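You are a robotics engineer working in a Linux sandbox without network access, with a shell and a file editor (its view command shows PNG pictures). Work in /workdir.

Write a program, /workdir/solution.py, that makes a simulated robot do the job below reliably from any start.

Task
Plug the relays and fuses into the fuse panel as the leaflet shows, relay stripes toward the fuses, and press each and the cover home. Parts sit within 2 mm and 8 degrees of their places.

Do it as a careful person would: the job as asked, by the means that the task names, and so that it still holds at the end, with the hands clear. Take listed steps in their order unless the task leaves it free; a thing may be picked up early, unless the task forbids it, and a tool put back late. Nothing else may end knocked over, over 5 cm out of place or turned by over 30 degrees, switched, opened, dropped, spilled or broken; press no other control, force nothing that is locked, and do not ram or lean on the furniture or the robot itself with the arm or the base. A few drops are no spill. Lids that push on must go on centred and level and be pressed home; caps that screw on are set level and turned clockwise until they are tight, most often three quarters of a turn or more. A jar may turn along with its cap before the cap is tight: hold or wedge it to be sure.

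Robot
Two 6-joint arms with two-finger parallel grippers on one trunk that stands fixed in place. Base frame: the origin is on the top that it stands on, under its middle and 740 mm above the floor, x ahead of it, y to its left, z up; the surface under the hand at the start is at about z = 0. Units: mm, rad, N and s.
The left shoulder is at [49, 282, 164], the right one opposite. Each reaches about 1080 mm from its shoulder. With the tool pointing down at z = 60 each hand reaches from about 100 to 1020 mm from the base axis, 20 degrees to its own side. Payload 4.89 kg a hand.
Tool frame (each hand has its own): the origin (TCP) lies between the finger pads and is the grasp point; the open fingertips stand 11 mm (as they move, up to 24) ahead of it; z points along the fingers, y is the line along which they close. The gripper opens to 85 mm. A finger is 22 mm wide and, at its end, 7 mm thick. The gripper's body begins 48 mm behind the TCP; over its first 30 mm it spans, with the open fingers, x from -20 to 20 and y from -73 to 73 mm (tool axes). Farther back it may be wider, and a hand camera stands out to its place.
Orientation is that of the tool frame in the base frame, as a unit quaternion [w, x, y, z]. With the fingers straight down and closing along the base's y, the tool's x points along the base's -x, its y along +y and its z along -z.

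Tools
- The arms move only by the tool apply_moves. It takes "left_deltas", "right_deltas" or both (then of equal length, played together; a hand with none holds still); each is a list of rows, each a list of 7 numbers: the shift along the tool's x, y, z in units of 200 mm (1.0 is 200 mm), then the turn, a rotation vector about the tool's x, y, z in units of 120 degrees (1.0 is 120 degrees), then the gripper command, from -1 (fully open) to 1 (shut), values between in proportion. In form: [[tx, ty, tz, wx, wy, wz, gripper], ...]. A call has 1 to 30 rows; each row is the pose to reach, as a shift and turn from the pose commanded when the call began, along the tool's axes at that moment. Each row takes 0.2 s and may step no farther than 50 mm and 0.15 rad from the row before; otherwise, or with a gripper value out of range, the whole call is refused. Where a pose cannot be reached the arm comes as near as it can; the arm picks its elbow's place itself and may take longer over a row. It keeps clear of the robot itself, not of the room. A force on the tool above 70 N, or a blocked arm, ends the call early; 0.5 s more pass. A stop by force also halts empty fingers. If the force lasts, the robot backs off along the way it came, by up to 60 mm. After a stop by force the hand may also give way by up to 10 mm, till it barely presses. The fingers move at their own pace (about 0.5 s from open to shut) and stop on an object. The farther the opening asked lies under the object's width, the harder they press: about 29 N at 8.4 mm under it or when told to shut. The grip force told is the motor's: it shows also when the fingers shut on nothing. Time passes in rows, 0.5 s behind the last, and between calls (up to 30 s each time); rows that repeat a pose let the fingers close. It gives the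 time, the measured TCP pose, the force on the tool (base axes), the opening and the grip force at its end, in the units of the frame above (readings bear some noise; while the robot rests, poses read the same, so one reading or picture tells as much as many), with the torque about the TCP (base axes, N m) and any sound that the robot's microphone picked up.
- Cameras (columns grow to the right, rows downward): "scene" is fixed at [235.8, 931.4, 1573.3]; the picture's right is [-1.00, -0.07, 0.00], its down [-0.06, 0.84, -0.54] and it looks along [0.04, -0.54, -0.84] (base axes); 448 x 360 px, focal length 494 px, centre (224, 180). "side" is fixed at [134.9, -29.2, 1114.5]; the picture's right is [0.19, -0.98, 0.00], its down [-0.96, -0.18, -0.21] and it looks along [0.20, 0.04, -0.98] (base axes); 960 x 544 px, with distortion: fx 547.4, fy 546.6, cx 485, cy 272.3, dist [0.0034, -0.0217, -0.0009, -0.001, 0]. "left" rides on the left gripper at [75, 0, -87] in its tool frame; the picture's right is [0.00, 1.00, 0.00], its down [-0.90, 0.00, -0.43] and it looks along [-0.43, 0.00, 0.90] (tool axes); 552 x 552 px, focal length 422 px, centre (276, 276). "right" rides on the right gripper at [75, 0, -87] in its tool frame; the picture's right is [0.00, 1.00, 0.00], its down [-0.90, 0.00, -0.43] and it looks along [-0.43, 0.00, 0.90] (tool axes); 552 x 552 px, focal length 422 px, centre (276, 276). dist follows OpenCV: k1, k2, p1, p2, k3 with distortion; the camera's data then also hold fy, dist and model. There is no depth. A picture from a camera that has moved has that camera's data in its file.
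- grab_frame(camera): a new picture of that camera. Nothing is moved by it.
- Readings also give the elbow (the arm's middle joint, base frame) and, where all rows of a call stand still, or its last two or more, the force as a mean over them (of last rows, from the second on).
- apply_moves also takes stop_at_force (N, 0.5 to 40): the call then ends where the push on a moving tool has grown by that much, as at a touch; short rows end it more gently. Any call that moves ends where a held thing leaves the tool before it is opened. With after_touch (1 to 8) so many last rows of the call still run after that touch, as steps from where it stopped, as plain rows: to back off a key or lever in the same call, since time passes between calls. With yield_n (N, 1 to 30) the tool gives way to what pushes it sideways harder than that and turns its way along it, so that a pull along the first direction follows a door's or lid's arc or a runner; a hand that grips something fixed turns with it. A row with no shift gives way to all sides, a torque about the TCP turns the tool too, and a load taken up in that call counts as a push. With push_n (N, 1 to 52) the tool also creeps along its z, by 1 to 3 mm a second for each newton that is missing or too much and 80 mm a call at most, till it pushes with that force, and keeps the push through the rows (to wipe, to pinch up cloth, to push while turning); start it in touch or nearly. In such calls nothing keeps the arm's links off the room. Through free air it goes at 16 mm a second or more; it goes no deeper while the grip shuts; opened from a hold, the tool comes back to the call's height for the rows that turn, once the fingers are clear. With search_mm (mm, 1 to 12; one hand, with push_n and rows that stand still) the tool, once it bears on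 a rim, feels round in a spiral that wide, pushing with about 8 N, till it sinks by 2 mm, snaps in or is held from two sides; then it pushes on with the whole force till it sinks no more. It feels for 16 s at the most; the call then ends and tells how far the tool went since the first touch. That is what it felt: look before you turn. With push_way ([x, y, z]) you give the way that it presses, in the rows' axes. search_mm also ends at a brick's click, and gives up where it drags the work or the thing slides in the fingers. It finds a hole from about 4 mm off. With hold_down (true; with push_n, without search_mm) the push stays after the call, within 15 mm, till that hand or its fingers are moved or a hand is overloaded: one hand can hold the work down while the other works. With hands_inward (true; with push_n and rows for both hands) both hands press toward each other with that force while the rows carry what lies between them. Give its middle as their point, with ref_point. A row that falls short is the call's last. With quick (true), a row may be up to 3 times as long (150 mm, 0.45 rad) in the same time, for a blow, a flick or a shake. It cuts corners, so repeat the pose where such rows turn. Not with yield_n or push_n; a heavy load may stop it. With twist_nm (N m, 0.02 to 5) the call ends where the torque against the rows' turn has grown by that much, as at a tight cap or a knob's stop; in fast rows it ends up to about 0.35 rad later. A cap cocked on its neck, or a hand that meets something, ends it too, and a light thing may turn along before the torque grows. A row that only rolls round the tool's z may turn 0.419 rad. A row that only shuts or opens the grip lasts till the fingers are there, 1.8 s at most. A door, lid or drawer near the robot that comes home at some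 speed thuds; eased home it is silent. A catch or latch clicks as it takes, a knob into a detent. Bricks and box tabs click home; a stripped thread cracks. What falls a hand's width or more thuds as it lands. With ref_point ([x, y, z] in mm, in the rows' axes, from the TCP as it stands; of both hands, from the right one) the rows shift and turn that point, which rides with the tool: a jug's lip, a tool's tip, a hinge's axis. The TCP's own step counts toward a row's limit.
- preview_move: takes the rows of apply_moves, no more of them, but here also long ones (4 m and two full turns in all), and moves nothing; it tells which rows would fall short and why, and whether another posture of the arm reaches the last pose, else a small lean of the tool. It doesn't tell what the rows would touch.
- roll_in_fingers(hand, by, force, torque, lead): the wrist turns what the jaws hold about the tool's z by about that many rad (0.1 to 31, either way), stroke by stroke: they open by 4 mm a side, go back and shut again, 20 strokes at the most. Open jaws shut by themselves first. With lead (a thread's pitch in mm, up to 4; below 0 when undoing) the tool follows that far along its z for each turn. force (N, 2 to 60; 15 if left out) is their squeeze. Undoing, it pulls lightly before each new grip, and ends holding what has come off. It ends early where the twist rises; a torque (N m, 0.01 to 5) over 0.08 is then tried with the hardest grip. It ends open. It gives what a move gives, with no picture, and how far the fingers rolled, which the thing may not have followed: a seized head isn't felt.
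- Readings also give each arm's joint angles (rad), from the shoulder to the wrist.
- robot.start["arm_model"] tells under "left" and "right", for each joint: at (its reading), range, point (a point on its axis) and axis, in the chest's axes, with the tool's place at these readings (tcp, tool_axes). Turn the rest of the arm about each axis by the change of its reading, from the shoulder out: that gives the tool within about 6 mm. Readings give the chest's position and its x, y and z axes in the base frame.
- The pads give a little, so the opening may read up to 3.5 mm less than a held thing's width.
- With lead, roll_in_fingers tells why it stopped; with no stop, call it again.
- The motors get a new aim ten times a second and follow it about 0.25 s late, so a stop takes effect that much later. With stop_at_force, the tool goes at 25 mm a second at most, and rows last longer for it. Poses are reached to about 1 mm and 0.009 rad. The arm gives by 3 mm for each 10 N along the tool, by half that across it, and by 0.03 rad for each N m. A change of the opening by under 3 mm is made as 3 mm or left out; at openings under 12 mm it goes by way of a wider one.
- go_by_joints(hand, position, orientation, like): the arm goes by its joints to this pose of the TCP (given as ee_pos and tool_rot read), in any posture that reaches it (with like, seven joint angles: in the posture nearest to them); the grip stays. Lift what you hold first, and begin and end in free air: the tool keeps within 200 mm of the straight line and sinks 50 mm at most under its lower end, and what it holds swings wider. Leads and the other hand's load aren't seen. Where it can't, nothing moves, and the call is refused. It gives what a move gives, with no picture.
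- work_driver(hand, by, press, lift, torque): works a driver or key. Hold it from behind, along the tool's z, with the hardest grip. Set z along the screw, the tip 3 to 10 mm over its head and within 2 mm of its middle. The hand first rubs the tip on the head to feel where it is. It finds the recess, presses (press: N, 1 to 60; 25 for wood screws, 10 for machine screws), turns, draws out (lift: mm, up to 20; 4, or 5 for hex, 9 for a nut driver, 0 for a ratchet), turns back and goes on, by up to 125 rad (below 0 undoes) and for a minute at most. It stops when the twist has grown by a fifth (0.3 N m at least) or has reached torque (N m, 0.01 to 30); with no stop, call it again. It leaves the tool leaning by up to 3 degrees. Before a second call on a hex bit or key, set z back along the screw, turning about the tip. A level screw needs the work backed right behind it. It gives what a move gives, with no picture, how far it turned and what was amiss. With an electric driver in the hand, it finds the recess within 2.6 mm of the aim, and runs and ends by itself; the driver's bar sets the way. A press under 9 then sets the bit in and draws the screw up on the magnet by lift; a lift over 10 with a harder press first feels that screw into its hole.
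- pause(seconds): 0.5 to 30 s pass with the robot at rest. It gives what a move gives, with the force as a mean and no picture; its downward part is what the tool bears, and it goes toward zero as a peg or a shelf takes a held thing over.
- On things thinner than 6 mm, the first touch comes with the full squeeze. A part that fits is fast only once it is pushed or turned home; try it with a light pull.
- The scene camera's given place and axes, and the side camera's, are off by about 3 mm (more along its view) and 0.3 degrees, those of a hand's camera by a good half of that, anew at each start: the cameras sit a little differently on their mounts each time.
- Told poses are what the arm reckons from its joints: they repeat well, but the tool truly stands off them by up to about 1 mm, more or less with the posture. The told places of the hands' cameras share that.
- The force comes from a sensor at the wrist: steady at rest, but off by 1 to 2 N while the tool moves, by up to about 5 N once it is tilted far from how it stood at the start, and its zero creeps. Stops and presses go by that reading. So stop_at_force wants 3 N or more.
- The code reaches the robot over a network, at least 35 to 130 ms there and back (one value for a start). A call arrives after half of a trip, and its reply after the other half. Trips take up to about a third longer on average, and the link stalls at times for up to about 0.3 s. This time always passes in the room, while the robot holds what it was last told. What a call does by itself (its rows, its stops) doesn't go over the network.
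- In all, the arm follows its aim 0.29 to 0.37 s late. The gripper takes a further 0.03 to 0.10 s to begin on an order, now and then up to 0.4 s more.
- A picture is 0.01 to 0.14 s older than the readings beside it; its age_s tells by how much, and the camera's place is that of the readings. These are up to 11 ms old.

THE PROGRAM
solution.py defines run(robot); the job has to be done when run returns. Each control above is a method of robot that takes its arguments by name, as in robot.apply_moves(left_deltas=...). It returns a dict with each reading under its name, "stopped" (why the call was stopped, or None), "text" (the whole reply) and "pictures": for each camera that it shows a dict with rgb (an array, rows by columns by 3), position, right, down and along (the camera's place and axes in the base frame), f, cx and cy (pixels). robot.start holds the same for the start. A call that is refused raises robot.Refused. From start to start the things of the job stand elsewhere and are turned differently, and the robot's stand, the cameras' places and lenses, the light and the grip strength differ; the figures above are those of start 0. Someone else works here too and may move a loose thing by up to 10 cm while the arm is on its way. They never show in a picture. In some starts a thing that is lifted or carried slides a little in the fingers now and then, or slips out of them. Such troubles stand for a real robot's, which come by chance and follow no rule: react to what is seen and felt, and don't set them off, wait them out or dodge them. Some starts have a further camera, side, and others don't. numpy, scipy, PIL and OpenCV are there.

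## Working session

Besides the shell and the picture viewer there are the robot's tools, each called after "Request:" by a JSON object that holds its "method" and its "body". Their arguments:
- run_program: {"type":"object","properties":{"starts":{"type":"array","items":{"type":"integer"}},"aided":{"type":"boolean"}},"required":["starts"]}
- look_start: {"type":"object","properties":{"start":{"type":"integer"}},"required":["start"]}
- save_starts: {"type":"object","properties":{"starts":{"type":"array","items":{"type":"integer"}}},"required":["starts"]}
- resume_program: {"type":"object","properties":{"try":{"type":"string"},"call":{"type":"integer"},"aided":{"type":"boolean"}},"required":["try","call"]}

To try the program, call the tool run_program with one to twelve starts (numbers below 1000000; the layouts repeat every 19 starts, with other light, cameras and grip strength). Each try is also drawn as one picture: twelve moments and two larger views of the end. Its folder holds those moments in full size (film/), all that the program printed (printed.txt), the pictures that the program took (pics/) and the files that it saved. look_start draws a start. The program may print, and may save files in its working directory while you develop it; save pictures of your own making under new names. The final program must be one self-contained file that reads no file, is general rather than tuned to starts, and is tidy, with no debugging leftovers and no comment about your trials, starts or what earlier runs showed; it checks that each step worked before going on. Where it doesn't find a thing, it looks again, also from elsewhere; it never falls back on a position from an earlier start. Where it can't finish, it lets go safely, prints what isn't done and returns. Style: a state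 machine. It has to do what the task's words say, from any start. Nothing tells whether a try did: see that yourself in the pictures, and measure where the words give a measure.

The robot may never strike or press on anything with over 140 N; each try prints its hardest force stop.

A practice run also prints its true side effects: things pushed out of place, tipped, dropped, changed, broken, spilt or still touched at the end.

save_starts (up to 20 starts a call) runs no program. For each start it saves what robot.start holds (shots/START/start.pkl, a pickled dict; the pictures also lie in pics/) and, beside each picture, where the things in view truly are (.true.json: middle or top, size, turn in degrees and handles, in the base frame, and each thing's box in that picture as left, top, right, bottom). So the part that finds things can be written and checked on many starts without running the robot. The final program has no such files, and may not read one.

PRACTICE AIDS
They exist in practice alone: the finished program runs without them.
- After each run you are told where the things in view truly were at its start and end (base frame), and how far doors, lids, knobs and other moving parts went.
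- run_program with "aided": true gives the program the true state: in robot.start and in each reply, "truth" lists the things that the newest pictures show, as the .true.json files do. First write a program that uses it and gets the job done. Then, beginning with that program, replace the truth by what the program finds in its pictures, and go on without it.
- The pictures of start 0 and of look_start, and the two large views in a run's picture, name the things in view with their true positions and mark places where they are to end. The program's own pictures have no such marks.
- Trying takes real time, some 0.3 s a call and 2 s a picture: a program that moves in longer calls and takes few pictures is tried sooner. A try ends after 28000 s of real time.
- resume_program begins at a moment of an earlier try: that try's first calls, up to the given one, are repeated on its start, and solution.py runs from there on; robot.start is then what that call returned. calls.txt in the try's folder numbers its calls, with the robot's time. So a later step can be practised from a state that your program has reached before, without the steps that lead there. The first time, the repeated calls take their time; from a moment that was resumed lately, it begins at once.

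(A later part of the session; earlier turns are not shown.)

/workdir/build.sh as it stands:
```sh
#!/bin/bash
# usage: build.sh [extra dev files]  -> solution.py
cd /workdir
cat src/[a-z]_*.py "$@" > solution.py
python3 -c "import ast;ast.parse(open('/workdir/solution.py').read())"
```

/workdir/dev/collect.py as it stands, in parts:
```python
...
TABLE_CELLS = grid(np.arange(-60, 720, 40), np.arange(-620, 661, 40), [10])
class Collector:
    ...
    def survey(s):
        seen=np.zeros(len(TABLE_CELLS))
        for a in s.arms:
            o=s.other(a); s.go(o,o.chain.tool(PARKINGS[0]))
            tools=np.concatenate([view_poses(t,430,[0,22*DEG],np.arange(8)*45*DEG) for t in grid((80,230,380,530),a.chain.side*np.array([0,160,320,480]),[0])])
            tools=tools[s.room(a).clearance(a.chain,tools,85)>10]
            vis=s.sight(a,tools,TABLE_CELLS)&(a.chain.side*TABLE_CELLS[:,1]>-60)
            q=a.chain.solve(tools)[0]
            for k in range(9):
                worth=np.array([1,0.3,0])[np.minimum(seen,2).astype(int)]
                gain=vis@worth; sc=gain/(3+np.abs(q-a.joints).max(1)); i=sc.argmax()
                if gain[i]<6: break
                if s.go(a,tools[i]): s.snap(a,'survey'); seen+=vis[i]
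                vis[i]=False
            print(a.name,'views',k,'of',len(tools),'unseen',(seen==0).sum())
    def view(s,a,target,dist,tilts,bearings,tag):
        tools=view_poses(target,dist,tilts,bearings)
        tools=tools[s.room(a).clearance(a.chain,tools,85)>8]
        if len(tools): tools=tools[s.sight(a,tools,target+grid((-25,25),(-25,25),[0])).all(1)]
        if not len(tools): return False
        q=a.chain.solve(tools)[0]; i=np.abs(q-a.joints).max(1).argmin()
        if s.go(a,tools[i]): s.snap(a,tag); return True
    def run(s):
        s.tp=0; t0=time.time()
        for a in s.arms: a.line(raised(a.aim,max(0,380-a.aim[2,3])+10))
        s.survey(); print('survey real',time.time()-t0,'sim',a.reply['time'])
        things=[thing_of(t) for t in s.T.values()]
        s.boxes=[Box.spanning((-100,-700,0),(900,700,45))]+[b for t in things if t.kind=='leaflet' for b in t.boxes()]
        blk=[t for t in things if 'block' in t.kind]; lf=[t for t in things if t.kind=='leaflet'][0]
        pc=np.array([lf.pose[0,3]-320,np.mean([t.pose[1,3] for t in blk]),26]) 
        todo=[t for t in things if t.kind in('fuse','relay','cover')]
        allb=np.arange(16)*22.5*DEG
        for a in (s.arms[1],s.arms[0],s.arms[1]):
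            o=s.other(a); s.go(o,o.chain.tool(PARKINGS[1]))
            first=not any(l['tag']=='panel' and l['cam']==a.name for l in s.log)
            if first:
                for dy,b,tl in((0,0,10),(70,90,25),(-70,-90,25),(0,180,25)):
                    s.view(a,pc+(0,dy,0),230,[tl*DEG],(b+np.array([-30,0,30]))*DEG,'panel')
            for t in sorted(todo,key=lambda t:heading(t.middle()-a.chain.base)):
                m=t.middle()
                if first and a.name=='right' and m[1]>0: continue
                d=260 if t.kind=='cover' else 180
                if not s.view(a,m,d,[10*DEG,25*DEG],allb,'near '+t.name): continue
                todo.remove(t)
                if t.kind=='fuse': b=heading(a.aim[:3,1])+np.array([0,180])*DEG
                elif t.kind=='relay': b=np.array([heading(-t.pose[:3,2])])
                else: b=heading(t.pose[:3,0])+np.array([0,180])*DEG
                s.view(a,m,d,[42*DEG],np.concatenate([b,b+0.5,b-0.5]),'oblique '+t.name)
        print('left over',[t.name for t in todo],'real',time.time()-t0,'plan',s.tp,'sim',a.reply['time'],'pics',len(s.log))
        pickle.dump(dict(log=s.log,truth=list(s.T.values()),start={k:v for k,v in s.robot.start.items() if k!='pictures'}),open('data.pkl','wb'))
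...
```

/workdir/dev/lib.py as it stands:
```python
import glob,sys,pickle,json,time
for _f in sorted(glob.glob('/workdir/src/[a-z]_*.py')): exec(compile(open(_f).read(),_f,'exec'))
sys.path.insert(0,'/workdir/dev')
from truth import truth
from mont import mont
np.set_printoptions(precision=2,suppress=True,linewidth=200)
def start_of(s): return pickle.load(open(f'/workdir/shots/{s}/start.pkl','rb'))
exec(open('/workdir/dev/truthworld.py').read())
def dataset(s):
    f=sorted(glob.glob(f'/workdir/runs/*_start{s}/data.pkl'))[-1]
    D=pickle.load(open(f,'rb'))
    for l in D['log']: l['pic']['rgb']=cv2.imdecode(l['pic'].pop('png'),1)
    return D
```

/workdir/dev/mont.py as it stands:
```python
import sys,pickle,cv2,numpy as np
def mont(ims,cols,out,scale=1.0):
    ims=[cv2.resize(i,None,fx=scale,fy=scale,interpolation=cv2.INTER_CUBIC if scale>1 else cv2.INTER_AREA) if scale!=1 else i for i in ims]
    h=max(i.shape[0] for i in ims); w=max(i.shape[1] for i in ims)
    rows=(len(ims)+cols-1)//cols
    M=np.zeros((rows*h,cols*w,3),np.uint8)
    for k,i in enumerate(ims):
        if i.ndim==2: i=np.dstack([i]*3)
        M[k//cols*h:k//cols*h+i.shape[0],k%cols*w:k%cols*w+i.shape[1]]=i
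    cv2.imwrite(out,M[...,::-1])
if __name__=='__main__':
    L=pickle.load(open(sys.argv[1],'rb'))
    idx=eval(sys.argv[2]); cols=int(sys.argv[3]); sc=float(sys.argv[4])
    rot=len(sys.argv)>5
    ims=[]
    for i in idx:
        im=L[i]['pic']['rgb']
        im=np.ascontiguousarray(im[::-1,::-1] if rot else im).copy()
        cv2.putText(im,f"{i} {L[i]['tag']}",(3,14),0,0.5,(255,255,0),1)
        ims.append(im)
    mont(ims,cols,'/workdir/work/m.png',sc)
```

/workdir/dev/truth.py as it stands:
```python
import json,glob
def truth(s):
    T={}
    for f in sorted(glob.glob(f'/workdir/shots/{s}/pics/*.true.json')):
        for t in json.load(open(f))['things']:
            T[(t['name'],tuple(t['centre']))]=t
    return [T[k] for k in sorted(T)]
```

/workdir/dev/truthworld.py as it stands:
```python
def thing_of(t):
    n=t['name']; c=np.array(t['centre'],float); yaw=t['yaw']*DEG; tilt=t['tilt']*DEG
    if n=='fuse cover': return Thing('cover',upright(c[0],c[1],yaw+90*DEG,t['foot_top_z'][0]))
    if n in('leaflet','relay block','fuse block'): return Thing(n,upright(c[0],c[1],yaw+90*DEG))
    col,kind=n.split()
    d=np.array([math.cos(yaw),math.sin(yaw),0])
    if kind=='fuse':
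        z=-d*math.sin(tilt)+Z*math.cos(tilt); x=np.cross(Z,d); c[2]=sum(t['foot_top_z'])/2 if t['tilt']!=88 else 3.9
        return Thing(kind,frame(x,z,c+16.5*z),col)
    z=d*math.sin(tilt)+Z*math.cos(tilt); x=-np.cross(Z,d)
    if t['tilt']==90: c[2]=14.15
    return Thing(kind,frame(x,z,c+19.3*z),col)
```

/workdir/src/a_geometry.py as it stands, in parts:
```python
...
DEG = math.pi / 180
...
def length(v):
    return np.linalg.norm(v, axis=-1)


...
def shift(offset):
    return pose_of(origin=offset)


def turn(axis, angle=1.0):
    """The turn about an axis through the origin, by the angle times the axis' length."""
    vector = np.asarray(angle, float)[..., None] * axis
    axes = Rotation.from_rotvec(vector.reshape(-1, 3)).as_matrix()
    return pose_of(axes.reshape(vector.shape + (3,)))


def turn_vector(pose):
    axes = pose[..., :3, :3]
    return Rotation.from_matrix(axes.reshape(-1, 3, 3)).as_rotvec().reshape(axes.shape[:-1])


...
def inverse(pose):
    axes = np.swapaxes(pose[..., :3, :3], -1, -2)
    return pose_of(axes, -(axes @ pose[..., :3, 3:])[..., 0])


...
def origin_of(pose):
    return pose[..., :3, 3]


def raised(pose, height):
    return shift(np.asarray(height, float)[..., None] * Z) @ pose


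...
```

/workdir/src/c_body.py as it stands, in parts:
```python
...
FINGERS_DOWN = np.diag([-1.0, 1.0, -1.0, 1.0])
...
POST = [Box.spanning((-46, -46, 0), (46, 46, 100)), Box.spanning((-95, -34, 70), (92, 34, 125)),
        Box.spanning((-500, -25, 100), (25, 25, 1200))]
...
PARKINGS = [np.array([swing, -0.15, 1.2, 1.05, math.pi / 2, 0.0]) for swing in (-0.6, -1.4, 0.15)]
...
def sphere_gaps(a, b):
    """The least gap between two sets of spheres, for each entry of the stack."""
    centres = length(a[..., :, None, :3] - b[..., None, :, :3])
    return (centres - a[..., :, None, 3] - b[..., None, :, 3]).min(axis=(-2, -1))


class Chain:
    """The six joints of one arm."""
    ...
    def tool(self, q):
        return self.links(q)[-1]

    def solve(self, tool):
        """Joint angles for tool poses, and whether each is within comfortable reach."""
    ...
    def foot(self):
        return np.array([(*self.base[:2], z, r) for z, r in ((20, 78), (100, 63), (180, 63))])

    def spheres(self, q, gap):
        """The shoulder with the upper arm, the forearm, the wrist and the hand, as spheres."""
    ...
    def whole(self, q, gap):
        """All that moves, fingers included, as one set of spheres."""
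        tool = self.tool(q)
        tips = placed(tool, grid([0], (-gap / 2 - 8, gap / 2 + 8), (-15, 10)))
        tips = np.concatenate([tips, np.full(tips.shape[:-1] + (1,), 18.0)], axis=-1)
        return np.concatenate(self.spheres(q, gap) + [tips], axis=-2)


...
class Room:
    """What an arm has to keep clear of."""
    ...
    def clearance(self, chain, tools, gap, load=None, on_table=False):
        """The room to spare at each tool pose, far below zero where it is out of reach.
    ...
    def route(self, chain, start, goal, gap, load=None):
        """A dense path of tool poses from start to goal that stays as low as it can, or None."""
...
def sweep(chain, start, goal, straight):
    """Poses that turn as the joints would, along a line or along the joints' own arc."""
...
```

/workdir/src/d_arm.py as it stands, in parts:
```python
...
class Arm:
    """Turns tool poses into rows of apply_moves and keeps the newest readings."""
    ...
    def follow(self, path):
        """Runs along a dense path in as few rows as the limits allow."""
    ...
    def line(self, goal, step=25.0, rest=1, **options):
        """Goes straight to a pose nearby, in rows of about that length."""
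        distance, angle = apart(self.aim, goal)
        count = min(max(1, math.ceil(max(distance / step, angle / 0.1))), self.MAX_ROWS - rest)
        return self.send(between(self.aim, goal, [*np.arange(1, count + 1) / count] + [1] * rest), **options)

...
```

View /workdir/work/m.png

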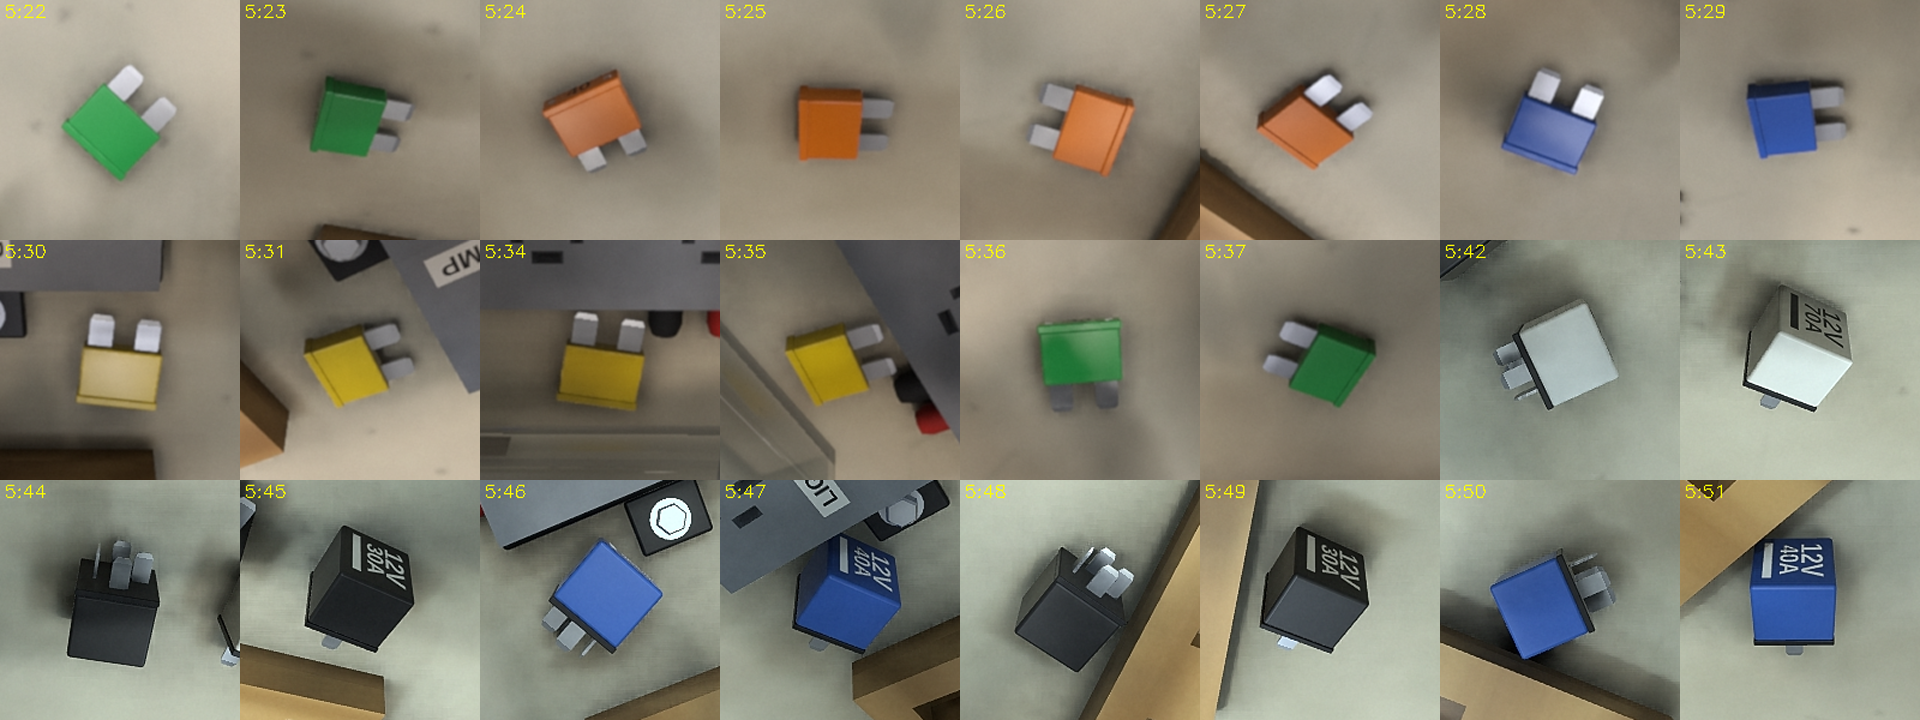

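```bash
cd /workdir; python3 - <<'E'
s=open('dev/collect.py').read()
s=s.replace("for k in range(9):","for k in range(7):")
s=s.replace("worth=np.array([1,0.3,0])[np.minimum(seen,2).astype(int)]","worth=np.array([1,0.4,0.1])[np.minimum(seen,2).astype(int)]*np.where((np.abs(TABLE_CELLS[:,1])<480)&(TABLE_CELLS[:,0]<600),1,0.35)")
s=s.replace("if not s.view(a,m,d,[10*DEG,25*DEG],allb,'near '+t.name): continue","if not (s.view(a,m,d,[10*DEG,25*DEG],allb,'near '+t.name) or s.view(a,m,d+60,[20*DEG,35*DEG,50*DEG],allb,'near '+t.name)): continue")
open('dev/collect.py','w').write(s)
E
./build.sh dev/truthworld.py dev/collect.py
```

```text
(no output)
```

Request:
{"method": "run_program", "body": {"starts": [0,1,2,3,4,6,8,9,10,12,13,18], "aided": true}}

```text
start 0: the program ran to its end; ended at 246 s after 110 calls; force stops 0; side effects: none; picture: runs/011_start0/film.png
truly, at the start (base frame, mm): black relay middle [465.0, 181.0, 14.0], turned -152.0 degrees; blue relay middle [427.0, 326.0, 14.0], turned 172.0 degrees; black relay middle [245.0, -14.0, 14.0], turned -23.0 degrees; white relay middle [342.0, 341.0, 14.0], turned -77.0 degrees; blue relay middle [450.0, -43.0, 14.0], turned -96.0 degrees; green fuse middle [578.0, -408.0, 4.0], turned 40.0 degrees; yellow fuse middle [463.0, -305.0, 4.0], turned 83.0 degrees; red fuse middle [490.0, -213.0, 4.0], turned 171.0 degrees; green fuse middle [228.0, -402.0, 4.0], turned 140.0 degrees; orange fuse middle [276.0, -193.0, 4.0], turned 7.0 degrees; blue fuse middle [286.0, -268.0, 4.0], turned -105.0 degrees; yellow fuse middle [467.0, -435.0, 4.0], turned -102.0 degrees; orange fuse middle [234.0, -111.0, 4.0], turned -159.0 degrees; fuse cover middle [514.0, -44.0, 14.0], turned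 -90.0 degrees; leaflet middle [665.0, -2.0, 133.0], turned -89.0 degrees; relay block middle [344.0, 224.0, 11.0], turned -91.0 degrees
truly, at the end (base frame, mm): black relay middle [465.0, 181.0, 14.0], turned -152.0 degrees; blue relay middle [427.0, 326.0, 14.0], turned 172.0 degrees; black relay middle [245.0, -14.0, 14.0], turned -23.0 degrees; white relay middle [342.0, 341.0, 14.0], turned -77.0 degrees; blue relay middle [450.0, -43.0, 14.0], turned -96.0 degrees; green fuse middle [578.0, -408.0, 4.0], turned 40.0 degrees; yellow fuse middle [463.0, -305.0, 4.0], turned 83.0 degrees; red fuse middle [490.0, -213.0, 4.0], turned 171.0 degrees; green fuse middle [228.0, -402.0, 4.0], turned 140.0 degrees; orange fuse middle [276.0, -193.0, 4.0], turned 7.0 degrees; blue fuse middle [286.0, -268.0, 4.0], turned -105.0 degrees; yellow fuse middle [467.0, -435.0, 4.0], turned -102.0 degrees; orange fuse middle [234.0, -111.0, 4.0], turned -159.0 degrees; fuse cover middle [514.0, -44.0, 14.0], turned -90.0 degrees
left views 6 of 193 unseen 338
right views 6 of 193 unseen 75
survey real 31.796475648880005 sim 67.9
left over [] real 115.16468572616577 plan 1.8025860786437988 sim 197.3 pics 50

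start 1: the program ran to its end; ended at 242 s after 109 calls; force stops 0; side effects: none; picture: runs/011_start1/film.png
truly, at the start (base frame, mm): black relay middle [207.0, 418.0, 14.0], turned -123.0 degrees; blue relay middle [286.0, 144.0, 14.0], turned 81.0 degrees; black relay middle [231.0, 472.0, 14.0], turned 30.0 degrees; white relay middle [356.0, 355.0, 14.0], turned -75.0 degrees; blue relay middle [484.0, 424.0, 14.0], turned 12.0 degrees; green fuse middle [231.0, 118.0, 4.0], turned 175.0 degrees; yellow fuse middle [517.0, -25.0, 4.0], turned -106.0 degrees; red fuse middle [180.0, -243.0, 4.0], turned -134.0 degrees; green fuse middle [226.0, -46.0, 4.0], turned -102.0 degrees; orange fuse middle [410.0, -398.0, 4.0], turned 171.0 degrees; blue fuse middle [234.0, 5.0, 4.0], turned -90.0 degrees; yellow fuse middle [531.0, -108.0, 4.0], turned -160.0 degrees; orange fuse middle [221.0, -380.0, 4.0], turned 7.0 degrees; fuse cover middle [514.0, 130.0, 14.0], turned -99.0 degrees; leaflet middle [678.0, 2.0, 133.0], turned -89.0 degrees; fuse block middle [370.0, -235.0, 11.0], turned -90.0 degrees
truly, at the end (base frame, mm): black relay middle [207.0, 418.0, 14.0], turned -123.0 degrees; blue relay middle [286.0, 144.0, 14.0], turned 81.0 degrees; black relay middle [231.0, 472.0, 14.0], turned 30.0 degrees; white relay middle [356.0, 355.0, 14.0], turned -75.0 degrees; blue relay middle [484.0, 424.0, 14.0], turned 12.0 degrees; green fuse middle [231.0, 118.0, 4.0], turned 175.0 degrees; yellow fuse middle [517.0, -25.0, 4.0], turned -106.0 degrees; red fuse middle [180.0, -243.0, 4.0], turned -134.0 degrees; green fuse middle [226.0, -46.0, 4.0], turned -102.0 degrees; orange fuse middle [410.0, -398.0, 4.0], turned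 171.0 degrees; blue fuse middle [234.0, 5.0, 4.0], turned -90.0 degrees; yellow fuse middle [531.0, -108.0, 4.0], turned -160.0 degrees; orange fuse middle [221.0, -380.0, 4.0], turned 7.0 degrees; fuse cover middle [514.0, 130.0, 14.0], turned -99.0 degrees
left views 6 of 193 unseen 338
right views 6 of 193 unseen 75
survey real 30.963684558868408 sim 65.5
left over [] real 114.48740220069885 plan 2.041200876235962 sim 159.2 pics 49

start 2: the program ran to its end; ended at 248 s after 113 calls; force stops 0; side effects: none; picture: runs/011_start2/film.png
truly, at the start (base frame, mm): black relay middle [202.0, 181.0, 14.0], turned -100.0 degrees; blue relay middle [358.0, 373.0, 14.0], turned -22.0 degrees; black relay middle [438.0, 160.0, 14.0], turned 114.0 degrees; white relay middle [228.0, 110.0, 14.0], turned -29.0 degrees; blue relay middle [290.0, 105.0, 14.0], turned 38.0 degrees; green fuse middle [445.0, -381.0, 4.0], turned 137.0 degrees; yellow fuse middle [199.0, -289.0, 4.0], turned -90.0 degrees; red fuse middle [481.0, -310.0, 4.0], turned 85.0 degrees; green fuse middle [209.0, -183.0, 4.0], turned -3.0 degrees; orange fuse middle [134.0, -91.0, 4.0], turned 99.0 degrees; blue fuse middle [193.0, -409.0, 4.0], turned -23.0 degrees; yellow fuse middle [431.0, -291.0, 4.0], turned -170.0 degrees; orange fuse middle [403.0, -116.0, 4.0], turned -24.0 degrees; fuse cover middle [477.0, -77.0, 14.0], turned 100.0 degrees; leaflet middle [642.0, 8.0, 133.0], turned -90.0 degrees; relay block middle [320.0, 225.0, 11.0], turned -90.0 degrees
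truly, at the end (base frame, mm): black relay middle [202.0, 181.0, 14.0], turned -100.0 degrees; blue relay middle [358.0, 373.0, 14.0], turned -22.0 degrees; black relay middle [438.0, 160.0, 14.0], turned 114.0 degrees; white relay middle [228.0, 110.0, 14.0], turned -29.0 degrees; blue relay middle [290.0, 105.0, 14.0], turned 38.0 degrees; green fuse middle [445.0, -381.0, 4.0], turned 137.0 degrees; yellow fuse middle [199.0, -289.0, 4.0], turned -90.0 degrees; red fuse middle [481.0, -310.0, 4.0], turned 85.0 degrees; green fuse middle [209.0, -183.0, 4.0], turned -3.0 degrees; orange fuse middle [134.0, -91.0, 4.0], turned 99.0 degrees; blue fuse middle [193.0, -409.0, 4.0], turned -23.0 degrees; yellow fuse middle [431.0, -291.0, 4.0], turned -170.0 degrees; orange fuse middle [403.0, -116.0, 4.0], turned -24.0 degrees; fuse cover middle [477.0, -77.0, 14.0], turned 100.0 degrees
left views 6 of 193 unseen 338
right views 6 of 193 unseen 75
survey real 29.930237293243408 sim 65.2
follow False right [ 213. -396.   76.] (np.float64(29.807589748376998), np.float64(0.41110414689282926)) None
left over [] real 114.58716344833374 plan 1.7308011054992676 sim 172.2 pics 49

start 3: the program ran to its end; ended at 241 s after 110 calls; force stops 0; side effects: none; picture: runs/011_start3/film.png
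truly, at the start (base frame, mm): black relay middle [203.0, 181.0, 14.0], turned -166.0 degrees; blue relay middle [214.0, -8.0, 14.0], turned -39.0 degrees; black relay middle [217.0, 103.0, 14.0], turned -93.0 degrees; white relay middle [378.0, 315.0, 14.0], turned 151.0 degrees; blue relay middle [352.0, 35.0, 19.0], turned 6.0 degrees; green fuse middle [196.0, -100.0, 4.0], turned -175.0 degrees; yellow fuse middle [214.0, -275.0, 4.0], turned -165.0 degrees; red fuse middle [434.0, -407.0, 4.0], turned 9.0 degrees; green fuse middle [175.0, -363.0, 4.0], turned 138.0 degrees; orange fuse middle [461.0, -319.0, 4.0], turned -19.0 degrees; blue fuse middle [496.0, -398.0, 4.0], turned -47.0 degrees; yellow fuse middle [383.0, -260.0, 4.0], turned -34.0 degrees; orange fuse middle [500.0, -179.0, 4.0], turned -28.0 degrees; fuse cover middle [449.0, -21.0, 14.0], turned 99.0 degrees; leaflet middle [639.0, -110.0, 133.0], turned -90.0 degrees; relay block middle [320.0, 175.0, 11.0], turned -90.0 degrees
truly, at the end (base frame, mm): black relay middle [203.0, 181.0, 14.0], turned -166.0 degrees; blue relay middle [214.0, -8.0, 14.0], turned -39.0 degrees; black relay middle [217.0, 103.0, 14.0], turned -93.0 degrees; white relay middle [378.0, 315.0, 14.0], turned 151.0 degrees; blue relay middle [352.0, 35.0, 19.0], turned 6.0 degrees; green fuse middle [196.0, -100.0, 4.0], turned -175.0 degrees; yellow fuse middle [214.0, -275.0, 4.0], turned -165.0 degrees; red fuse middle [434.0, -407.0, 4.0], turned 9.0 degrees; green fuse middle [175.0, -363.0, 4.0], turned 138.0 degrees; orange fuse middle [461.0, -319.0, 4.0], turned -19.0 degrees; blue fuse middle [496.0, -398.0, 4.0], turned -47.0 degrees; yellow fuse middle [383.0, -260.0, 4.0], turned -34.0 degrees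; orange fuse middle [500.0, -179.0, 4.0], turned -28.0 degrees; fuse cover middle [449.0, -21.0, 14.0], turned 99.0 degrees
left views 6 of 193 unseen 338
right views 6 of 193 unseen 75
survey real 32.51511287689209 sim 65.1
left over [] real 116.45594906806946 plan 1.6005852222442627 sim 171.6 pics 49

start 4: the program ran to its end; ended at 241 s after 109 calls; force stops 0; side effects: none; picture: runs/011_start4/film.png
truly, at the start (base frame, mm): black relay middle [185.0, 358.0, 14.0], turned -3.0 degrees; blue relay middle [166.0, -3.0, 14.0], turned -4.0 degrees; black relay middle [361.0, 240.0, 14.0], turned 128.0 degrees; white relay middle [212.0, 99.0, 14.0], turned 105.0 degrees; blue relay middle [177.0, 307.0, 14.0], turned 98.0 degrees; green fuse middle [177.0, -277.0, 4.0], turned 136.0 degrees; yellow fuse middle [527.0, -327.0, 4.0], turned -130.0 degrees; red fuse middle [327.0, -503.0, 4.0], turned -147.0 degrees; green fuse middle [183.0, -454.0, 4.0], turned 64.0 degrees; orange fuse middle [368.0, -101.0, 4.0], turned -64.0 degrees; blue fuse middle [437.0, -267.0, 4.0], turned 75.0 degrees; yellow fuse middle [458.0, -413.0, 4.0], turned 81.0 degrees; orange fuse middle [373.0, -286.0, 4.0], turned -32.0 degrees; fuse cover middle [400.0, 62.0, 14.0], turned 80.0 degrees; leaflet middle [590.0, -49.0, 133.0], turned -92.0 degrees; relay block middle [270.0, 225.0, 11.0], turned -90.0 degrees
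truly, at the end (base frame, mm): black relay middle [185.0, 358.0, 14.0], turned -3.0 degrees; blue relay middle [166.0, -3.0, 14.0], turned -4.0 degrees; black relay middle [361.0, 240.0, 14.0], turned 128.0 degrees; white relay middle [212.0, 99.0, 14.0], turned 105.0 degrees; blue relay middle [177.0, 307.0, 14.0], turned 98.0 degrees; green fuse middle [177.0, -277.0, 4.0], turned 136.0 degrees; yellow fuse middle [527.0, -327.0, 4.0], turned -130.0 degrees; red fuse middle [327.0, -503.0, 4.0], turned -147.0 degrees; green fuse middle [183.0, -454.0, 4.0], turned 64.0 degrees; orange fuse middle [368.0, -101.0, 4.0], turned -64.0 degrees; blue fuse middle [437.0, -267.0, 4.0], turned 75.0 degrees; yellow fuse middle [458.0, -413.0, 4.0], turned 81.0 degrees; orange fuse middle [373.0, -286.0, 4.0], turned -32.0 degrees; fuse cover middle [400.0, 62.0, 14.0], turned 80.0 degrees
left views 6 of 193 unseen 353
right views 6 of 193 unseen 75
survey real 30.391571521759033 sim 58.7
left over [] real 119.74697041511536 plan 2.1057980060577393 sim 183.2 pics 48

start 6: the program ran to its end; ended at 239 s after 112 calls; force stops 0; side effects: none; picture: runs/011_start6/film.png
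truly, at the start (base frame, mm): black relay middle [401.0, -82.0, 14.0], turned -108.0 degrees; blue relay middle [302.0, 164.0, 14.0], turned 78.0 degrees; black relay middle [145.0, 53.0, 14.0], turned -9.0 degrees; white relay middle [330.0, 287.0, 14.0], turned -8.0 degrees; blue relay middle [137.0, 149.0, 14.0], turned -5.0 degrees; green fuse middle [378.0, -337.0, 4.0], turned -71.0 degrees; yellow fuse middle [345.0, -487.0, 4.0], turned -102.0 degrees; red fuse middle [313.0, -390.0, 4.0], turned 177.0 degrees; green fuse middle [321.0, -290.0, 4.0], turned 146.0 degrees; orange fuse middle [76.0, -265.0, 4.0], turned -6.0 degrees; blue fuse middle [390.0, -198.0, 4.0], turned -97.0 degrees; yellow fuse middle [132.0, -216.0, 4.0], turned 57.0 degrees; orange fuse middle [387.0, -269.0, 4.0], turned 61.0 degrees; fuse cover middle [332.0, -9.0, 14.0], turned 94.0 degrees; leaflet middle [539.0, -110.0, 133.0], turned -90.0 degrees; relay block middle [220.0, 175.0, 11.0], turned -90.0 degrees
truly, at the end (base frame, mm): black relay middle [401.0, -82.0, 14.0], turned -108.0 degrees; blue relay middle [302.0, 164.0, 14.0], turned 78.0 degrees; black relay middle [145.0, 53.0, 14.0], turned -9.0 degrees; white relay middle [330.0, 287.0, 14.0], turned -8.0 degrees; blue relay middle [137.0, 149.0, 14.0], turned -5.0 degrees; green fuse middle [378.0, -337.0, 4.0], turned -71.0 degrees; yellow fuse middle [345.0, -487.0, 4.0], turned -102.0 degrees; red fuse middle [313.0, -390.0, 4.0], turned 177.0 degrees; green fuse middle [321.0, -290.0, 4.0], turned 146.0 degrees; orange fuse middle [76.0, -265.0, 4.0], turned -6.0 degrees; blue fuse middle [390.0, -198.0, 4.0], turned -97.0 degrees; yellow fuse middle [132.0, -216.0, 4.0], turned 57.0 degrees;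 orange fuse middle [387.0, -269.0, 4.0], turned 61.0 degrees; fuse cover middle [332.0, -9.0, 14.0], turned 94.0 degrees
left views 6 of 193 unseen 353
right views 6 of 193 unseen 75
survey real 27.554109811782837 sim 59.4
follow False right [ 331. -468.   76.] (np.float64(8.933148777281378), np.float64(0.001242398591242476)) None
left over [] real 111.52142596244812 plan 2.2061767578125 sim 180.4 pics 49

start 8: the program ran to its end; ended at 251 s after 107 calls; force stops 0; side effects: none; picture: runs/011_start8/film.png
truly, at the start (base frame, mm): black relay middle [186.0, 370.0, 14.0], turned 26.0 degrees; blue relay middle [337.0, 95.0, 14.0], turned -36.0 degrees; black relay middle [104.0, 314.0, 14.0], turned -117.0 degrees; white relay middle [91.0, -22.0, 14.0], turned 46.0 degrees; blue relay middle [353.0, 208.0, 14.0], turned -60.0 degrees; green fuse middle [378.0, -366.0, 4.0], turned -122.0 degrees; yellow fuse middle [218.0, -234.0, 4.0], turned -85.0 degrees; red fuse middle [65.0, -297.0, 4.0], turned -57.0 degrees; green fuse middle [395.0, -258.0, 4.0], turned 79.0 degrees; orange fuse middle [86.0, -193.0, 4.0], turned 38.0 degrees; blue fuse middle [234.0, -513.0, 4.0], turned -34.0 degrees; yellow fuse middle [316.0, -304.0, 4.0], turned -59.0 degrees; orange fuse middle [299.0, -145.0, 4.0], turned -102.0 degrees; fuse cover middle [370.0, -63.0, 14.0], turned 84.0 degrees; leaflet middle [539.0, -60.0, 133.0], turned -90.0 degrees
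truly, at the end (base frame, mm): black relay middle [186.0, 370.0, 14.0], turned 26.0 degrees; blue relay middle [337.0, 95.0, 14.0], turned -36.0 degrees; black relay middle [104.0, 314.0, 14.0], turned -117.0 degrees; white relay middle [91.0, -22.0, 14.0], turned 46.0 degrees; blue relay middle [353.0, 208.0, 14.0], turned -60.0 degrees; green fuse middle [378.0, -366.0, 4.0], turned -122.0 degrees; yellow fuse middle [218.0, -234.0, 4.0], turned -85.0 degrees; red fuse middle [65.0, -297.0, 4.0], turned -57.0 degrees; green fuse middle [395.0, -258.0, 4.0], turned 79.0 degrees; orange fuse middle [86.0, -193.0, 4.0], turned 38.0 degrees; yellow fuse middle [316.0, -304.0, 4.0], turned -59.0 degrees; orange fuse middle [299.0, -145.0, 4.0], turned -102.0 degrees; fuse cover middle [370.0, -63.0, 14.0], turned 84.0 degrees
left views 6 of 193 unseen 338
right views 6 of 193 unseen 75
survey real 31.836846590042114 sim 67.5
left over [] real 120.56358551979065 plan 3.2700188159942627 sim 191.3 pics 47

start 9: the program ran to its end; ended at 240 s after 111 calls; force stops 0; side effects: none; picture: runs/011_start9/film.png
truly, at the start (base frame, mm): black relay middle [254.0, 46.0, 14.0], turned -164.0 degrees; blue relay middle [475.0, 262.0, 14.0], turned -60.0 degrees; black relay middle [512.0, 354.0, 14.0], turned 120.0 degrees; white relay middle [390.0, 359.0, 14.0], turned -27.0 degrees; blue relay middle [270.0, 163.0, 14.0], turned 65.0 degrees; green fuse middle [497.0, -21.0, 4.0], turned 83.0 degrees; yellow fuse middle [514.0, -94.0, 4.0], turned -140.0 degrees; red fuse middle [464.0, -357.0, 4.0], turned 10.0 degrees; green fuse middle [600.0, -95.0, 4.0], turned 42.0 degrees; orange fuse middle [378.0, -378.0, 4.0], turned 151.0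 degrees; blue fuse middle [523.0, -233.0, 4.0], turned 154.0 degrees; yellow fuse middle [188.0, -211.0, 4.0], turned -34.0 degrees; orange fuse middle [538.0, -169.0, 4.0], turned -150.0 degrees; fuse cover middle [139.0, -40.0, 14.0], turned 106.0 degrees; leaflet middle [663.0, 161.0, 133.0], turned -91.0 degrees; fuse block middle [370.0, -235.0, 11.0], turned -90.0 degrees
truly, at the end (base frame, mm): black relay middle [254.0, 46.0, 14.0], turned -164.0 degrees; blue relay middle [475.0, 262.0, 14.0], turned -60.0 degrees; black relay middle [512.0, 354.0, 14.0], turned 120.0 degrees; white relay middle [390.0, 359.0, 14.0], turned -27.0 degrees; blue relay middle [270.0, 163.0, 14.0], turned 65.0 degrees; green fuse middle [497.0, -21.0, 4.0], turned 83.0 degrees; yellow fuse middle [514.0, -94.0, 4.0], turned -140.0 degrees; red fuse middle [464.0, -357.0, 4.0], turned 10.0 degrees; green fuse middle [600.0, -95.0, 4.0], turned 42.0 degrees; orange fuse middle [378.0, -378.0, 4.0], turned 151.0 degrees; blue fuse middle [523.0, -233.0, 4.0], turned 154.0 degrees; yellow fuse middle [188.0, -211.0, 4.0], turned -34.0 degrees; orange fuse middle [538.0, -169.0, 4.0], turned -150.0 degrees; fuse cover middle [139.0, -40.0, 14.0], turned 106.0 degrees
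left views 6 of 193 unseen 338
right views 6 of 193 unseen 75
survey real 30.281503915786743 sim 65.3
left over [] real 113.39056372642517 plan 1.7839722633361816 sim 170.7 pics 50

start 10: the program ran to its end; ended at 217 s after 106 calls; force stops 0; side effects: none; picture: runs/011_start10/film.png
truly, at the start (base frame, mm): black relay middle [486.0, 313.0, 14.0], turned -37.0 degrees; blue relay middle [271.0, 291.0, 14.0], turned 151.0 degrees; black relay middle [406.0, 224.0, 14.0], turned 131.0 degrees; white relay middle [262.0, 376.0, 14.0], turned -168.0 degrees; blue relay middle [283.0, 439.0, 14.0], turned -133.0 degrees; green fuse middle [260.0, -215.0, 4.0], turned 163.0 degrees; yellow fuse middle [486.0, -178.0, 4.0], turned 137.0 degrees; red fuse middle [199.0, -23.0, 4.0], turned -7.0 degrees; green fuse middle [518.0, -318.0, 4.0], turned -13.0 degrees; orange fuse middle [349.0, -108.0, 8.0], turned -117.0 degrees; blue fuse middle [555.0, -167.0, 4.0], turned -147.0 degrees; yellow fuse middle [447.0, -118.0, 4.0], turned 141.0 degrees; orange fuse middle [544.0, -376.0, 4.0], turned 162.0 degrees; fuse cover middle [522.0, 74.0, 14.0], turned 76.0 degrees; fuse block middle [370.0, -235.0, 11.0], turned -90.0 degrees; relay block middle [377.0, 335.0, 11.0], turned -90.0 degrees
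truly, at the end (base frame, mm): black relay middle [486.0, 313.0, 14.0], turned -37.0 degrees; blue relay middle [271.0, 291.0, 14.0], turned 151.0 degrees; black relay middle [406.0, 224.0, 14.0], turned 131.0 degrees; white relay middle [262.0, 376.0, 14.0], turned -168.0 degrees; blue relay middle [283.0, 439.0, 14.0], turned -133.0 degrees; green fuse middle [260.0, -215.0, 4.0], turned 163.0 degrees; yellow fuse middle [486.0, -178.0, 4.0], turned 137.0 degrees; red fuse middle [199.0, -23.0, 4.0], turned -7.0 degrees; green fuse middle [518.0, -318.0, 4.0], turned -13.0 degrees; orange fuse middle [349.0, -108.0, 8.0], turned -117.0 degrees; blue fuse middle [555.0, -167.0, 4.0], turned -147.0 degrees; yellow fuse middle [447.0, -118.0, 4.0], turned 141.0 degrees; orange fuse middle [544.0, -376.0, 4.0], turned 162.0 degrees; fuse cover middle [522.0, 74.0, 14.0], turned 76.0 degrees
left views 6 of 193 unseen 338
right views 6 of 193 unseen 75
survey real 29.76814079284668 sim 64.1
follow True right [ 237. -219.   76.] (np.float64(3.2253081126183885), np.float64(0.16712278158120528)) None
left over [] real 104.53906512260437 plan 1.7563319206237793 sim 155.0 pics 48

start 12: the program ran to its end; ended at 249 s after 108 calls; force stops 0; side effects: none; picture: runs/011_start12/film.png
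truly, at the start (base frame, mm): black relay middle [209.0, 154.0, 14.0], turned -179.0 degrees; blue relay middle [291.0, 403.0, 14.0], turned -76.0 degrees; black relay middle [361.0, 207.0, 14.0], turned 104.0 degrees; white relay middle [121.0, 258.0, 14.0], turned 159.0 degrees; blue relay middle [109.0, 143.0, 14.0], turned -34.0 degrees; green fuse middle [345.0, -69.0, 4.0], turned -92.0 degrees; yellow fuse middle [283.0, -169.0, 4.0], turned -94.0 degrees; red fuse middle [-11.0, -193.0, 4.0], turned 72.0 degrees; green fuse middle [87.0, -144.0, 4.0], turned 13.0 degrees; orange fuse middle [339.0, -144.0, 4.0], turned 68.0 degrees; blue fuse middle [70.0, -297.0, 4.0], turned 150.0 degrees; yellow fuse middle [361.0, 18.0, 4.0], turned 125.0 degrees; orange fuse middle [220.0, -428.0, 4.0], turned 61.0 degrees; fuse cover middle [366.0, -350.0, 14.0], turned 112.0 degrees; leaflet middle [542.0, -26.0, 133.0], turned -90.0 degrees
truly, at the end (base frame, mm): black relay middle [209.0, 154.0, 14.0], turned -179.0 degrees; blue relay middle [291.0, 403.0, 14.0], turned -76.0 degrees; black relay middle [361.0, 207.0, 14.0], turned 104.0 degrees; white relay middle [121.0, 258.0, 14.0], turned 159.0 degrees; blue relay middle [109.0, 143.0, 14.0], turned -34.0 degrees; green fuse middle [405.0, -110.0, 4.0], turned -94.0 degrees; yellow fuse middle [283.0, -169.0, 4.0], turned -94.0 degrees; red fuse middle [-11.0, -193.0, 4.0], turned 72.0 degrees; green fuse middle [87.0, -144.0, 4.0], turned 13.0 degrees; orange fuse middle [339.0, -144.0, 4.0], turned 68.0 degrees; blue fuse middle [70.0, -297.0, 4.0], turned 150.0 degrees; yellow fuse middle [361.0, 18.0, 4.0], turned 125.0 degrees; orange fuse middle [220.0, -428.0, 4.0], turned 61.0 degrees;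 fuse cover middle [366.0, -350.0, 14.0], turned 112.0 degrees
left views 6 of 193 unseen 338
right views 6 of 193 unseen 75
survey real 31.4414803981781 sim 66.8
left over [] real 113.87755060195923 plan 2.4813108444213867 sim 179.2 pics 48

start 13: the program ran to its end; ended at 242 s after 111 calls; force stops 0; side effects: none; picture: runs/011_start13/film.png
truly, at the start (base frame, mm): black relay middle [241.0, 229.0, 14.0], turned -177.0 degrees; blue relay middle [428.0, 575.0, 14.0], turned 121.0 degrees; black relay middle [271.0, 366.0, 14.0], turned 36.0 degrees; white relay middle [471.0, 358.0, 29.0], turned 141.0 degrees; blue relay middle [259.0, 146.0, 14.0], turned -94.0 degrees; green fuse middle [215.0, -15.0, 4.0], turned 98.0 degrees; yellow fuse middle [483.0, -196.0, 4.0], turned 2.0 degrees; red fuse middle [212.0, 90.0, 4.0], turned 72.0 degrees; green fuse middle [314.0, -20.0, 4.0], turned -175.0 degrees; orange fuse middle [515.0, -21.0, 4.0], turned 138.0 degrees; blue fuse middle [477.0, -144.0, 4.0], turned -55.0 degrees; yellow fuse middle [456.0, 83.0, 4.0], turned 160.0 degrees; orange fuse middle [449.0, -264.0, 4.0], turned 51.0 degrees; fuse cover middle [528.0, 174.0, 14.0], turned -79.0 degrees; relay block middle [473.0, 421.0, 11.0], turned -118.0 degrees; leaflet middle [695.0, 80.0, 133.0], turned -91.0 degrees
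truly, at the end (base frame, mm): black relay middle [241.0, 229.0, 14.0], turned -177.0 degrees; blue relay middle [428.0, 575.0, 14.0], turned 121.0 degrees; black relay middle [271.0, 366.0, 14.0], turned 36.0 degrees; white relay middle [471.0, 358.0, 29.0], turned 141.0 degrees; blue relay middle [259.0, 146.0, 14.0], turned -94.0 degrees; green fuse middle [215.0, -15.0, 4.0], turned 98.0 degrees; yellow fuse middle [483.0, -196.0, 4.0], turned 2.0 degrees; red fuse middle [212.0, 90.0, 4.0], turned 72.0 degrees; green fuse middle [314.0, -20.0, 4.0], turned -175.0 degrees; orange fuse middle [515.0, -21.0, 4.0], turned 138.0 degrees; blue fuse middle [477.0, -144.0, 4.0], turned -55.0 degrees; yellow fuse middle [456.0, 83.0, 4.0], turned 160.0 degrees; orange fuse middle [449.0, -264.0, 4.0], turned 51.0 degrees; fuse cover middle [528.0, 174.0, 14.0], turned -79.0 degrees
left views 6 of 193 unseen 338
right views 6 of 193 unseen 75
survey real 30.92894697189331 sim 68.1
left over [] real 112.77110862731934 plan 1.4704360961914062 sim 149.6 pics 50

start 18: the program ran to its end; ended at 240 s after 111 calls; force stops 0; side effects: none; picture: runs/011_start18/film.png
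truly, at the start (base frame, mm): black relay middle [465.0, 361.0, 14.0], turned -99.0 degrees; blue relay middle [253.0, 129.0, 14.0], turned 113.0 degrees; black relay middle [381.0, 192.0, 20.0], turned 62.0 degrees; white relay middle [280.0, 278.0, 14.0], turned -75.0 degrees; blue relay middle [272.0, 184.0, 14.0], turned 12.0 degrees; green fuse middle [220.0, 26.0, 4.0], turned -164.0 degrees; yellow fuse middle [222.0, -348.0, 4.0], turned 46.0 degrees; red fuse middle [312.0, -345.0, 4.0], turned 41.0 degrees; green fuse middle [217.0, -232.0, 4.0], turned 5.0 degrees; orange fuse middle [454.0, -362.0, 4.0], turned 119.0 degrees; blue fuse middle [523.0, -327.0, 4.0], turned 160.0 degrees; yellow fuse middle [507.0, -266.0, 4.0], turned 4.0 degrees; orange fuse middle [226.0, -49.0, 4.0], turned 15.0 degrees; fuse cover middle [498.0, 107.0, 14.0], turned -106.0 degrees; fuse block middle [370.0, -235.0, 11.0], turned -90.0 degrees; leaflet middle [669.0, -17.0, 133.0], turned -90.0 degrees
truly, at the end (base frame, mm): black relay middle [465.0, 361.0, 14.0], turned -99.0 degrees; blue relay middle [253.0, 129.0, 14.0], turned 113.0 degrees; black relay middle [381.0, 192.0, 20.0], turned 62.0 degrees; white relay middle [280.0, 278.0, 14.0], turned -75.0 degrees; blue relay middle [272.0, 184.0, 14.0], turned 12.0 degrees; green fuse middle [220.0, 26.0, 4.0], turned -164.0 degrees; yellow fuse middle [222.0, -348.0, 4.0], turned 46.0 degrees; red fuse middle [312.0, -345.0, 4.0], turned 41.0 degrees; green fuse middle [217.0, -232.0, 4.0], turned 5.0 degrees; orange fuse middle [454.0, -362.0, 4.0], turned 119.0 degrees; blue fuse middle [523.0, -327.0, 4.0], turned 160.0 degrees; yellow fuse middle [507.0, -266.0, 4.0], turned 4.0 degrees; orange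 fuse middle [226.0, -49.0, 4.0], turned 15.0 degrees; fuse cover middle [498.0, 107.0, 14.0], turned -106.0 degrees
left views 6 of 193 unseen 338
right views 6 of 193 unseen 75
survey real 30.686614990234375 sim 66.9
follow True right [ 293. -331.   76.] (np.float64(3.3223956489908213), np.float64(0.15726571611114135)) None
left over [] real 111.67012977600098 plan 2.2001476287841797 sim 161.9 pics 50
```

```bash
cd /workdir; sed -n 1,6p runs/011_start2/calls.txt | cut -c1-300; cat > /tmp/t4.py <<'E'
exec(open('/workdir/dev/lib.py').read())
for s,g in ((10,(237,-219,76)),(18,(293,-331,76)),(6,(331,-468,76)),(2,(213,-396,76))):
    D=dataset(s); ch=Chain('right',D['start'])
    i=int(np.argmin([length(origin_of(l['pose'])-g) for l in D['log']]))
    for l in D['log'][i-1:i+2]:
        q=l['q']['right']; up,fo,wr,ha=ch.spheres(q,85)
        print(s,l['tag'],origin_of(l['pose']),q,'ends-upper %.0f'%sphere_gaps(np.vstack([wr,ha]),up),'ends-foot %.0f'%sphere_gaps(np.vstack([wr,ha]),ch.foot()),'hand-fore %.0f'%sphere_gaps(ha,fo),'wr3-fore %.0f'%sphere_gaps(wr[-2:],fo))
E
python3 /tmp/t4.py
```

```text
1 1.8 s apply_moves
2 3.9 s apply_moves
3 7.0 s apply_moves
4 10.7 s apply_moves
5 10.8 s grab_frame
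6 13.3 s apply_moves
10 near green fuse [ 259.9 -218.3   79.4] [ 0.3  -0.39  2.6   2.21  1.58 -0.88] ends-upper 102 ends-foot 101 hand-fore 95 wr3-fore 78
10 oblique green fuse [ 239.9 -219.    76.6] [ 0.4  -0.55  2.77  2.46  1.64  0.12] ends-upper 40 ends-foot 34 hand-fore 99 wr3-fore 77
10 near orange fuse [ 349.4 -108.    81.7] [0.5  0.04 2.27 2.3  1.57 0.11] ends-upper 199 ends-foot 232 hand-fore 104 wr3-fore 78
18 near red fuse [ 310.1 -346.4   79.8] [-0.25 -0.5   2.65  2.15  1.57 -0.64] ends-upper 62 ends-foot 83 hand-fore 97 wr3-fore 78
18 oblique red fuse [ 295.1 -333.2   76.2] [-0.04 -0.57  2.77  2.39  1.73  0.47] ends-upper 41 ends-foot 35 hand-fore 94 wr3-fore 75
18 near yellow fuse [ 504.7 -267.4   81.2] [0.04 0.14 2.16 2.29 1.57 0.04] ends-upper 226 ends-foot 273 hand-fore 105 wr3-fore 78
6 panel [ 238.6 -117.1  146.4] [ 0.65 -0.29  2.35  2.06  1.58 -1.97] ends-upper 181 ends-foot 200 hand-fore 104 wr3-fore 78
6 near yellow fuse [ 353.7 -470.    78.6] [-0.4  -0.24  2.55  2.32  1.84 -1.58] ends-upper 118 ends-foot 123 hand-fore 79 wr3-fore 73
6 near red fuse [ 312.  -388.9   80.1] [-0.43 -0.53  2.66  2.12  1.57  0.35] ends-upper 44 ends-foot 79 hand-fore 104 wr3-fore 78
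2 panel [342.  -66.3 146.3] [ 0.6  -0.01  2.12  2.11  1.58 -2.02] ends-upper 234 ends-foot 285 hand-fore 104 wr3-fore 78
2 near blue fuse [ 192.2 -328.3  111.1] [ 0.36 -0.69  2.64  1.79  1.98  1.97] ends-upper 27 ends-foot 53 hand-fore 77 wr3-fore 69
2 near green fuse [ 433.5 -394.7   77.6] [-0.48 -0.17  2.54  2.44  1.32  1.88] ends-upper 123 ends-foot 129 hand-fore 120 wr3-fore 83
```

```bash
cd /workdir; cat > dev/prev.py <<'E'
import pickle
def run(robot):
    arms=[Arm(robot,n) for n in('left','right')]
    rng=np.random.default_rng(1); out=[]
    for a in arms: a.line(raised(a.aim,120))
    for a,o in (arms,arms[::-1]):
        room=lambda b:Room(POST,np.vstack([b.chain.foot(),b.chain.whole(b.joints,85)]))
        o.follow(room(a).route(o.chain,o.aim,o.chain.tool(PARKINGS[1]),85))
        a.follow(room(o).route(a.chain,a.aim,shift((330,a.chain.side*200,330))@FINGERS_DOWN,85))
        n=0
        while n<220:
            p=np.array([rng.uniform(-30,380),rng.uniform(-560,560),rng.uniform(30,130)])
            b=rng.uniform(0,6.3)
            goal=shift(p)@turn(np.array([math.cos(b),math.sin(b),0]),rng.uniform(0,1.05))@turn(Z,rng.uniform(-3.1,3.1))@FINGERS_DOWN
            c=room(o).clearance(a.chain,goal[None],85,on_table=True)[0]
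            if not -35<c<30 or (c>14 and rng.random()<0.5): continue
            path=sweep(a.chain,a.aim,goal,False)
            if not a.chain.solve(path)[1].all(): continue
            path=path[np.round((len(path)-1)*np.linspace(0.05,1,24)**0.6).astype(int)]
            st=inverse(a.aim)@path
            rows=np.hstack([origin_of(st)/200,turn_vector(st)/(120*DEG),-np.ones((len(st),1))])
            try: r=robot.preview_move(**{a.name+'_deltas':rows.tolist()})
            except robot.Refused as e: print(e); continue
            out.append(dict(h=a.name,path=path,text=r['text'],oq=o.joints)); n+=1
    pickle.dump(out,open('prev.pkl','wb'))
E
./build.sh dev/prev.py
```

```text
(no output)
```

Request:
{"method": "run_program", "body": {"starts": [7]}}

```text
start 7: the program ran to its end; ended at 65 s after 446 calls; force stops 0; side effects: none; picture: runs/012_start7/film.png
truly, at the start (base frame, mm): black relay middle [265.0, -67.0, 14.0], turned -142.0 degrees; blue relay middle [419.0, 98.0, 14.0], turned -103.0 degrees; black relay middle [506.0, 184.0, 14.0], turned -166.0 degrees; white relay middle [322.0, 115.0, 14.0], turned -174.0 degrees; blue relay middle [259.0, 263.0, 14.0], turned 17.0 degrees; green fuse middle [278.0, -392.0, 4.0], turned 127.0 degrees; yellow fuse middle [184.0, -102.0, 4.0], turned 104.0 degrees; red fuse middle [181.0, -255.0, 4.0], turned 32.0 degrees; green fuse middle [204.0, -33.0, 4.0], turned -53.0 degrees; orange fuse middle [234.0, -175.0, 4.0], turned -74.0 degrees; blue fuse middle [473.0, -384.0, 4.0], turned 33.0 degrees; yellow fuse middle [470.0, -245.0, 4.0], turned 41.0 degrees; orange fuse middle [462.0, -96.0, 4.0], turned 92.0 degrees; fuse cover middle [539.0, -313.0, 14.0], turned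 88.0 degrees; leaflet middle [689.0, -33.0, 133.0], turned -92.0 degrees; fuse block middle [370.0, -335.0, 11.0], turned -90.0 degrees
truly, at the end (base frame, mm): black relay middle [265.0, -67.0, 14.0], turned -142.0 degrees; blue relay middle [419.0, 98.0, 14.0], turned -103.0 degrees; black relay middle [506.0, 184.0, 14.0], turned -166.0 degrees; white relay middle [322.0, 115.0, 14.0], turned -174.0 degrees; blue relay middle [259.0, 263.0, 14.0], turned 17.0 degrees; green fuse middle [278.0, -392.0, 4.0], turned 127.0 degrees; yellow fuse middle [184.0, -102.0, 4.0], turned 104.0 degrees; red fuse middle [181.0, -255.0, 4.0], turned 32.0 degrees; green fuse middle [204.0, -33.0, 4.0], turned -53.0 degrees; orange fuse middle [234.0, -175.0, 4.0], turned -74.0 degrees; blue fuse middle [473.0, -384.0, 4.0], turned 33.0 degrees; yellow fuse middle [470.0, -245.0, 4.0], turned 41.0 degrees; orange fuse middle [462.0, -96.0, 4.0], turned 92.0 degrees; fuse cover middle [539.0, -313.0, 14.0], turned 88.0 degrees; fuse block middle [370.0, -335.0, 11.0], turned -90.0 degrees
```

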